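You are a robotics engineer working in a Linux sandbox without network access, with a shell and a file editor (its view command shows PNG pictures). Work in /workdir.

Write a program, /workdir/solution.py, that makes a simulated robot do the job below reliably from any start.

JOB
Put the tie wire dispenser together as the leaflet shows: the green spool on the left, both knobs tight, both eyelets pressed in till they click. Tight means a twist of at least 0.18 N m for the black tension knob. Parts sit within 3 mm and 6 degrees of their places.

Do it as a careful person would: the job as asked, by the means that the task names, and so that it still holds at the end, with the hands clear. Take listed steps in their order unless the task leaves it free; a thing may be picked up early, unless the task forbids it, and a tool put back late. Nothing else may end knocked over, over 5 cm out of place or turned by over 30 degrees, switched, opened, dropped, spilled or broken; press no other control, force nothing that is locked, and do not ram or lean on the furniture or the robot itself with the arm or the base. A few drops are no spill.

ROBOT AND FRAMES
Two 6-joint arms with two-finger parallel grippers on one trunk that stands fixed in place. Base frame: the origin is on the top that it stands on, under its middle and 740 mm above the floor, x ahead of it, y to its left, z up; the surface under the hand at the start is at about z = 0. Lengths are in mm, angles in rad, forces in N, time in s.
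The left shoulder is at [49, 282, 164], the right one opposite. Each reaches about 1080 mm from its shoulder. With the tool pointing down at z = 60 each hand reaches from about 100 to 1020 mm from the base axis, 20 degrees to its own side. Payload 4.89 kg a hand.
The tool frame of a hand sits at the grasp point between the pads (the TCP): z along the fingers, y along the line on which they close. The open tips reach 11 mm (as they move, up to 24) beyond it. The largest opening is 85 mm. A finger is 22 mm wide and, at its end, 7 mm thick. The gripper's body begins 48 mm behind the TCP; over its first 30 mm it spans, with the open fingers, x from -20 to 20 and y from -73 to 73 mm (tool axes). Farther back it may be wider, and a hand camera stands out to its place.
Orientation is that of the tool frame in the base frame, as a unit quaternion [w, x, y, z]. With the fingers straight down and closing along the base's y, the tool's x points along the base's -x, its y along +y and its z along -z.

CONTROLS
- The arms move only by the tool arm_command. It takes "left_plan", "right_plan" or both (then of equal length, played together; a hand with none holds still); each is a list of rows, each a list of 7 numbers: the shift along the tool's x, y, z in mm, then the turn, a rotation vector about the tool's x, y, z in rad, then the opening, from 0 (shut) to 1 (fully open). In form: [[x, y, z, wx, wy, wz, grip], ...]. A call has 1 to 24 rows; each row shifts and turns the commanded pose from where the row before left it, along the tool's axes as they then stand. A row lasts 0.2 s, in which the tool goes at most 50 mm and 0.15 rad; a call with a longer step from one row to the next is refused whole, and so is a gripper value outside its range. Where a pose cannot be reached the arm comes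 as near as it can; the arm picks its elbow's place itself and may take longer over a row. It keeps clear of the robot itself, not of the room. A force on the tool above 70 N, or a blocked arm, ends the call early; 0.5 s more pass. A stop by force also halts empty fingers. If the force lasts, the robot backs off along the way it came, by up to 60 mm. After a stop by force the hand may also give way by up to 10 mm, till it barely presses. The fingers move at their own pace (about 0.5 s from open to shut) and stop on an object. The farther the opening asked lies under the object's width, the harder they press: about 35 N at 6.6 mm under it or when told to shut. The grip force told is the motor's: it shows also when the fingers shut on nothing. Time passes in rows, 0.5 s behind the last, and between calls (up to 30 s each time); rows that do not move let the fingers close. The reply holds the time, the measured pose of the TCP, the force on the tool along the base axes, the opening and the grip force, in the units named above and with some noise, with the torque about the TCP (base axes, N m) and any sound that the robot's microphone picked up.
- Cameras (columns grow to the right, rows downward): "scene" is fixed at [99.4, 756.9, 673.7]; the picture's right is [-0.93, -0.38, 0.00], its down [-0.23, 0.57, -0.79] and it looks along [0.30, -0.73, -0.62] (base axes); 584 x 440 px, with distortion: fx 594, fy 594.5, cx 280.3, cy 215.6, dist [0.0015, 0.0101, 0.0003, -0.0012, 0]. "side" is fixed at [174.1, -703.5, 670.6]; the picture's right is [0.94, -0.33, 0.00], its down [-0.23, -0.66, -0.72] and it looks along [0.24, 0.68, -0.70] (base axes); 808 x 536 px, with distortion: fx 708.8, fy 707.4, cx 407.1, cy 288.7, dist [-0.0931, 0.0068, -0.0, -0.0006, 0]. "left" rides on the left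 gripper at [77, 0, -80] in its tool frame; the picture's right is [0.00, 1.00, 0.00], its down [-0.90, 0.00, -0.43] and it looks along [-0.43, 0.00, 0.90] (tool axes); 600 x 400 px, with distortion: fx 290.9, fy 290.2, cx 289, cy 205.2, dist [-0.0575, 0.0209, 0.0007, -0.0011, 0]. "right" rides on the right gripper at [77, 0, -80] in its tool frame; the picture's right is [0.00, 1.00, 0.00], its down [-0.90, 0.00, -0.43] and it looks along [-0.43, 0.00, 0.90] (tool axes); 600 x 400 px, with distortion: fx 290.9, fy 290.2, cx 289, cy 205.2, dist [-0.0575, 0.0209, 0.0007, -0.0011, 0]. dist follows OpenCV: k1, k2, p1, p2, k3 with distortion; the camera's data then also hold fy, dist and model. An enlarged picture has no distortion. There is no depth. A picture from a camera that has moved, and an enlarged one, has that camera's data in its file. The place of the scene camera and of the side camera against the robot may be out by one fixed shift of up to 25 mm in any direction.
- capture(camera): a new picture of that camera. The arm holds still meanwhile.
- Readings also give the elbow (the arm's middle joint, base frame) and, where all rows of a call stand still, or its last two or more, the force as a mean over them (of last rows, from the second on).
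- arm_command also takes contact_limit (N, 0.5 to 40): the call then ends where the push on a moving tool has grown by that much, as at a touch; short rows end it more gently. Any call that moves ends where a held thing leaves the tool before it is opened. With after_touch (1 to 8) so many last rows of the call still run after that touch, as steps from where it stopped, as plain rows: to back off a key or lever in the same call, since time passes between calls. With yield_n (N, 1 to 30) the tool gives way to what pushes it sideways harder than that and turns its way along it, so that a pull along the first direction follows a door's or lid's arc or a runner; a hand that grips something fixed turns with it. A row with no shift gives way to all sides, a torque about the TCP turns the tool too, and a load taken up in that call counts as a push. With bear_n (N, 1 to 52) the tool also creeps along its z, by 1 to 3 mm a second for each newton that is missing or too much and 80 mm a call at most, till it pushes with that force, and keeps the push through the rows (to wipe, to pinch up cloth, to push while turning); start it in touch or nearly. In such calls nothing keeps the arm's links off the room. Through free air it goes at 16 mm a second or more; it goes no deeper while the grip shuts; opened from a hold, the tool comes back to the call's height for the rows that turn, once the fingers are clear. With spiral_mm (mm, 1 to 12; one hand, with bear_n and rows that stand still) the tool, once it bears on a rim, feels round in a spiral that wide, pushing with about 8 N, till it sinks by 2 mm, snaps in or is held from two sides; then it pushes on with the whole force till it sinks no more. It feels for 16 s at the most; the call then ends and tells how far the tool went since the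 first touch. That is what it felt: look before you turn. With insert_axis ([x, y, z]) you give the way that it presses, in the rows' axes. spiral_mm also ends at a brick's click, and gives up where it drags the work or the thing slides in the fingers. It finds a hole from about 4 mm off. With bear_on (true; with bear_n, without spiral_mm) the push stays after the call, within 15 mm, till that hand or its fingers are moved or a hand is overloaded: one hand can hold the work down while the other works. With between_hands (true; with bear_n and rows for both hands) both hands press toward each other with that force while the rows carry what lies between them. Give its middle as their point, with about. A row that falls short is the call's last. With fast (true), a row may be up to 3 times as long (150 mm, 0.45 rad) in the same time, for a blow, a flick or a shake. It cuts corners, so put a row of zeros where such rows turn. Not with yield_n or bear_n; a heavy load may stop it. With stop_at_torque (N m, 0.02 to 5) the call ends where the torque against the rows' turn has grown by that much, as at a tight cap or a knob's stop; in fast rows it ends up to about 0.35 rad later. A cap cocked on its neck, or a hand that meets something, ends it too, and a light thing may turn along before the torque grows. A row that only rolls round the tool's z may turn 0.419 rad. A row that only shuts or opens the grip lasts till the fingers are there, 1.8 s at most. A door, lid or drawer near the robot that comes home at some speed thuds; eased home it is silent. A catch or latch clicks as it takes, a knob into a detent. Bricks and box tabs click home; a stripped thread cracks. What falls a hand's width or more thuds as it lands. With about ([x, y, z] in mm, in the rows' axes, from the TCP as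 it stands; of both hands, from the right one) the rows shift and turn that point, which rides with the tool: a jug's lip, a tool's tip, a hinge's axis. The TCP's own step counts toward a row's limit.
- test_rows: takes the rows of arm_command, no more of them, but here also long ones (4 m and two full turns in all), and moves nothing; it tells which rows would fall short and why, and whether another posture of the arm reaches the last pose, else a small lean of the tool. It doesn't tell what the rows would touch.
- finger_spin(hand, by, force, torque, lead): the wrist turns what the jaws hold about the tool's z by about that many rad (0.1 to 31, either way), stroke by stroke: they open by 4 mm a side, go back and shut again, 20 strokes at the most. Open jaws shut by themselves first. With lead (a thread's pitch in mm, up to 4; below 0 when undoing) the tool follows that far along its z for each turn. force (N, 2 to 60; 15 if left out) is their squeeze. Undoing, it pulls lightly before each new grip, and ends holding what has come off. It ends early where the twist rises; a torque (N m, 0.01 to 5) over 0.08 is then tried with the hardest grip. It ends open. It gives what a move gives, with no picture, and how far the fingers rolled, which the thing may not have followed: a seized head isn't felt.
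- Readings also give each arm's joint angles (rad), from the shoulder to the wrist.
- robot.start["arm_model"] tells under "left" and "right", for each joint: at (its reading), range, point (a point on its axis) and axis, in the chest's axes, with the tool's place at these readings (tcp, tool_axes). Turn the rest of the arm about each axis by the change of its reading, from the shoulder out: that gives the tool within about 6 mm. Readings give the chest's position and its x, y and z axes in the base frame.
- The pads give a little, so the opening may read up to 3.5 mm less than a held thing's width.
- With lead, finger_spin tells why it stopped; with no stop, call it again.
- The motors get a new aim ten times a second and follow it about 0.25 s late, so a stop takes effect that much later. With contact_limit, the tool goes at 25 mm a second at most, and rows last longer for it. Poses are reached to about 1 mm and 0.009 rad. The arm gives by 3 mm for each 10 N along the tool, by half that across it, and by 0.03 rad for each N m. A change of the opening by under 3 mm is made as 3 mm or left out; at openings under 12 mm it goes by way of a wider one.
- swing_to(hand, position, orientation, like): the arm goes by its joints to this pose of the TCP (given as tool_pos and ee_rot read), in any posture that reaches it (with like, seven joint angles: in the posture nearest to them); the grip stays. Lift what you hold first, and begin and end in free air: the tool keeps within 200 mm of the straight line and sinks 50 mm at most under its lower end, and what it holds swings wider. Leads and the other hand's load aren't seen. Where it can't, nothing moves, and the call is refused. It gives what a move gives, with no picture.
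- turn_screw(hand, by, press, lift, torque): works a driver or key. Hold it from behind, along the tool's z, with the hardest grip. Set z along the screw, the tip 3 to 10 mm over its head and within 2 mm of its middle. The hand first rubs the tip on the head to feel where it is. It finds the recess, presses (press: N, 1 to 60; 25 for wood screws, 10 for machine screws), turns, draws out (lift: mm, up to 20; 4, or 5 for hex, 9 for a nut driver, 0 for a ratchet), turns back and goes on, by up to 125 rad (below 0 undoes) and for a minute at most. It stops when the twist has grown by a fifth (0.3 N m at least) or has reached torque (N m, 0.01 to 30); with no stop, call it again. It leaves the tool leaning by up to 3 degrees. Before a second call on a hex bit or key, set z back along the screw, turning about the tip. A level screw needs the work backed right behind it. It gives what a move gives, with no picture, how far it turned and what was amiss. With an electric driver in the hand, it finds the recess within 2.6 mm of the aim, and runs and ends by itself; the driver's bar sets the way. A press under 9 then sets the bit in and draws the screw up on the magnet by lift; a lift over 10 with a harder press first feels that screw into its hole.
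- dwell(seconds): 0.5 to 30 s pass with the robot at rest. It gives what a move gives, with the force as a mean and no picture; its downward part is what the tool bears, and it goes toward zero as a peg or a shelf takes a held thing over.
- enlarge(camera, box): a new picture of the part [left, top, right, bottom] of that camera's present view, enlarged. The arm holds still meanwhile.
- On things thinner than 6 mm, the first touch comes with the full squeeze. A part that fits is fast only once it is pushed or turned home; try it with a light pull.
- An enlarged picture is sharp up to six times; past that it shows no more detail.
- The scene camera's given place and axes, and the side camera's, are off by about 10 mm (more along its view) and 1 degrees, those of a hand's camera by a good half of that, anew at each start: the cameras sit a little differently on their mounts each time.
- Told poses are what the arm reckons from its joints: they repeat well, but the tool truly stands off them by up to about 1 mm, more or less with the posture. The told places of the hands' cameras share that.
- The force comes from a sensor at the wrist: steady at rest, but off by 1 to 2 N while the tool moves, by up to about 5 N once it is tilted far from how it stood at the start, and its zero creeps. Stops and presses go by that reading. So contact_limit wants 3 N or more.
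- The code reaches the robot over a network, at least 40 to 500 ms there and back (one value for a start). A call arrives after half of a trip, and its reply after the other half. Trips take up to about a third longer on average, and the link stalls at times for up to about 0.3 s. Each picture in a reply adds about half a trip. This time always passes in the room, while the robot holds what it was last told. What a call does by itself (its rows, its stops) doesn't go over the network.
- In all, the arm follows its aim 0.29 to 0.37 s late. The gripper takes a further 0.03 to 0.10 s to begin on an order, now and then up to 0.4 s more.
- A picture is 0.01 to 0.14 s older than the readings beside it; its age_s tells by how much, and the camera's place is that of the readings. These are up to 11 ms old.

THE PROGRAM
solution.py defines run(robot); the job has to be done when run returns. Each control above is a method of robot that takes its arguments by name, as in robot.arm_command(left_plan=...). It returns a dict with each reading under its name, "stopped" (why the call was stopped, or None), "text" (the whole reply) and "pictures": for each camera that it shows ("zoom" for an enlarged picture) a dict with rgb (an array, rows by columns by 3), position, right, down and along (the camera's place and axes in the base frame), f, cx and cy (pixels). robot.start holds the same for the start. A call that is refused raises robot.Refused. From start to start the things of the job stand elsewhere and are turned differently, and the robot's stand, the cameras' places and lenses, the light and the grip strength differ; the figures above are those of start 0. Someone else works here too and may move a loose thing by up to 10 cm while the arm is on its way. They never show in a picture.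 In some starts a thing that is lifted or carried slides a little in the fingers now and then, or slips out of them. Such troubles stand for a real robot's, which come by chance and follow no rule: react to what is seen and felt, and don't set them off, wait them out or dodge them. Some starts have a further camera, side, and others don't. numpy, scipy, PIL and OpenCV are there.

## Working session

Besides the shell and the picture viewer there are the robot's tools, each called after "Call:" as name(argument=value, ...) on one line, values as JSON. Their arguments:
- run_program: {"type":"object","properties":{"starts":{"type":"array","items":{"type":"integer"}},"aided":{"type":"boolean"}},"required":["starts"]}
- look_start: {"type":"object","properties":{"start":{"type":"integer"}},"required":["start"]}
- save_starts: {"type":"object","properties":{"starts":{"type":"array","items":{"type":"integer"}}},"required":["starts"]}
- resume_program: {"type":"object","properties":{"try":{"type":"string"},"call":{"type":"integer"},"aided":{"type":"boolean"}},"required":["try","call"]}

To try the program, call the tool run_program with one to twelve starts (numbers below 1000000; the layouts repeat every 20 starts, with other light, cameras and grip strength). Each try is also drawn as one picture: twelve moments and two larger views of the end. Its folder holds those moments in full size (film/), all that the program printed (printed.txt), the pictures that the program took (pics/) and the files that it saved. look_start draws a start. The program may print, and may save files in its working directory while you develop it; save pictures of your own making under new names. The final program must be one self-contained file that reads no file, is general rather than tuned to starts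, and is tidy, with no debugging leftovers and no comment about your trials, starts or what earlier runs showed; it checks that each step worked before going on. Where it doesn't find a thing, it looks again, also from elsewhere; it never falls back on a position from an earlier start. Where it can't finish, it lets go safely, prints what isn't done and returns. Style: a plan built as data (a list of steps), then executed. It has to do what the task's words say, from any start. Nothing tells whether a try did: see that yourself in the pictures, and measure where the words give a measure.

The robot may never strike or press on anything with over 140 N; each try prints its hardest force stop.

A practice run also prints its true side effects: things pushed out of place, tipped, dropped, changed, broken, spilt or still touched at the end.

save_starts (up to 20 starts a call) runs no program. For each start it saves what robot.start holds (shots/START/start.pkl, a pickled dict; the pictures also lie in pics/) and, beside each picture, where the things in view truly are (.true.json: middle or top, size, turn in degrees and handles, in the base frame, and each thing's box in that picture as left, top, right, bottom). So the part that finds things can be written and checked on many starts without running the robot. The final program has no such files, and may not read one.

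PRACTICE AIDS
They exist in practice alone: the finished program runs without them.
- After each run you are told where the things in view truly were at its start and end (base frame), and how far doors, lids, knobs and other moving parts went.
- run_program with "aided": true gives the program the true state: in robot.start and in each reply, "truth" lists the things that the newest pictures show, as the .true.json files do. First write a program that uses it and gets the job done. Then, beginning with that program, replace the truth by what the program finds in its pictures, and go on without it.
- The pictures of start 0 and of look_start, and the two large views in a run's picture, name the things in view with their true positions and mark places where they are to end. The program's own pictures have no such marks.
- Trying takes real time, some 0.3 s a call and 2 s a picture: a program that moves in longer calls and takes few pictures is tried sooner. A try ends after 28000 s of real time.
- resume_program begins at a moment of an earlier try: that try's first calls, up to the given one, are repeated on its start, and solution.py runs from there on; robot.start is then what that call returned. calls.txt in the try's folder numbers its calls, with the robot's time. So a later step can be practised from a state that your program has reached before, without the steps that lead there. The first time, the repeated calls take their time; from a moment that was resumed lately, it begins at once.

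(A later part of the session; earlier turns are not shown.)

View /workdir/runs/035_start1062/film.png

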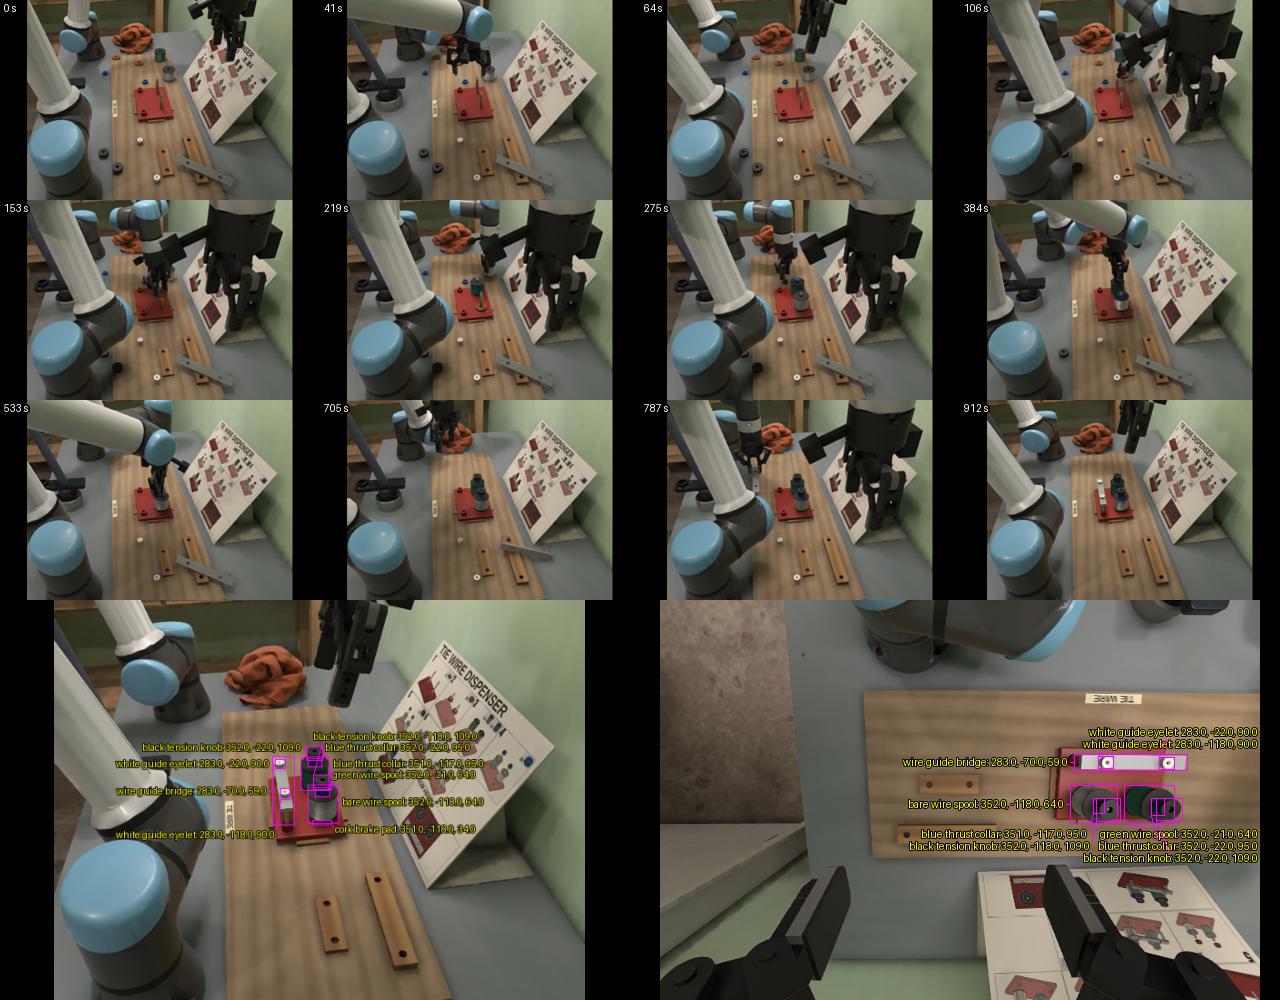

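```bash
cd /workdir && for d in runs/035_start10*; do echo "== $d"; cat $d/printed.txt | head -20; done; cmp solution.py runs/035_start1062/solution.py && echo same_as_run
```

```text
== runs/035_start1052
The dispenser is put together.
== runs/035_start1053
The dispenser is put together.
== runs/035_start1054
left knob started: the tension knob is caught on something
The dispenser is put together.
== runs/035_start1055
The dispenser is put together.
== runs/035_start1056
left knob started: the fingers missed the tension knob
left knob started: the tension knob isn't where it was seen
The dispenser is put together.
== runs/035_start1057
left thrust collar: the thrust collar has been moved
left thrust collar: the thrust collar isn't where it was seen
The dispenser is put together.
== runs/035_start1058
guide bridge: the guide bridge is no longer in the right hand
The dispenser is put together.
== runs/035_start1059
left brake pad: the brake pad is no longer in the left hand
green spool on the left: the green spool is no longer in the left hand
left knob started: the tension knob is no longer in the right hand
The dispenser is put together.
== runs/035_start1060
right thrust collar: the fingers missed the thrust collar
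right thrust collar: the thrust collar isn't where it was seen
The dispenser is put together.
== runs/035_start1061
The dispenser is put together.
== runs/035_start1062
guide bridge: the guide bridge is no longer in the right hand
The dispenser is put together.
== runs/035_start1063
guide bridge: the guide bridge is no longer in the right hand
The dispenser is put together.
same_as_run
```

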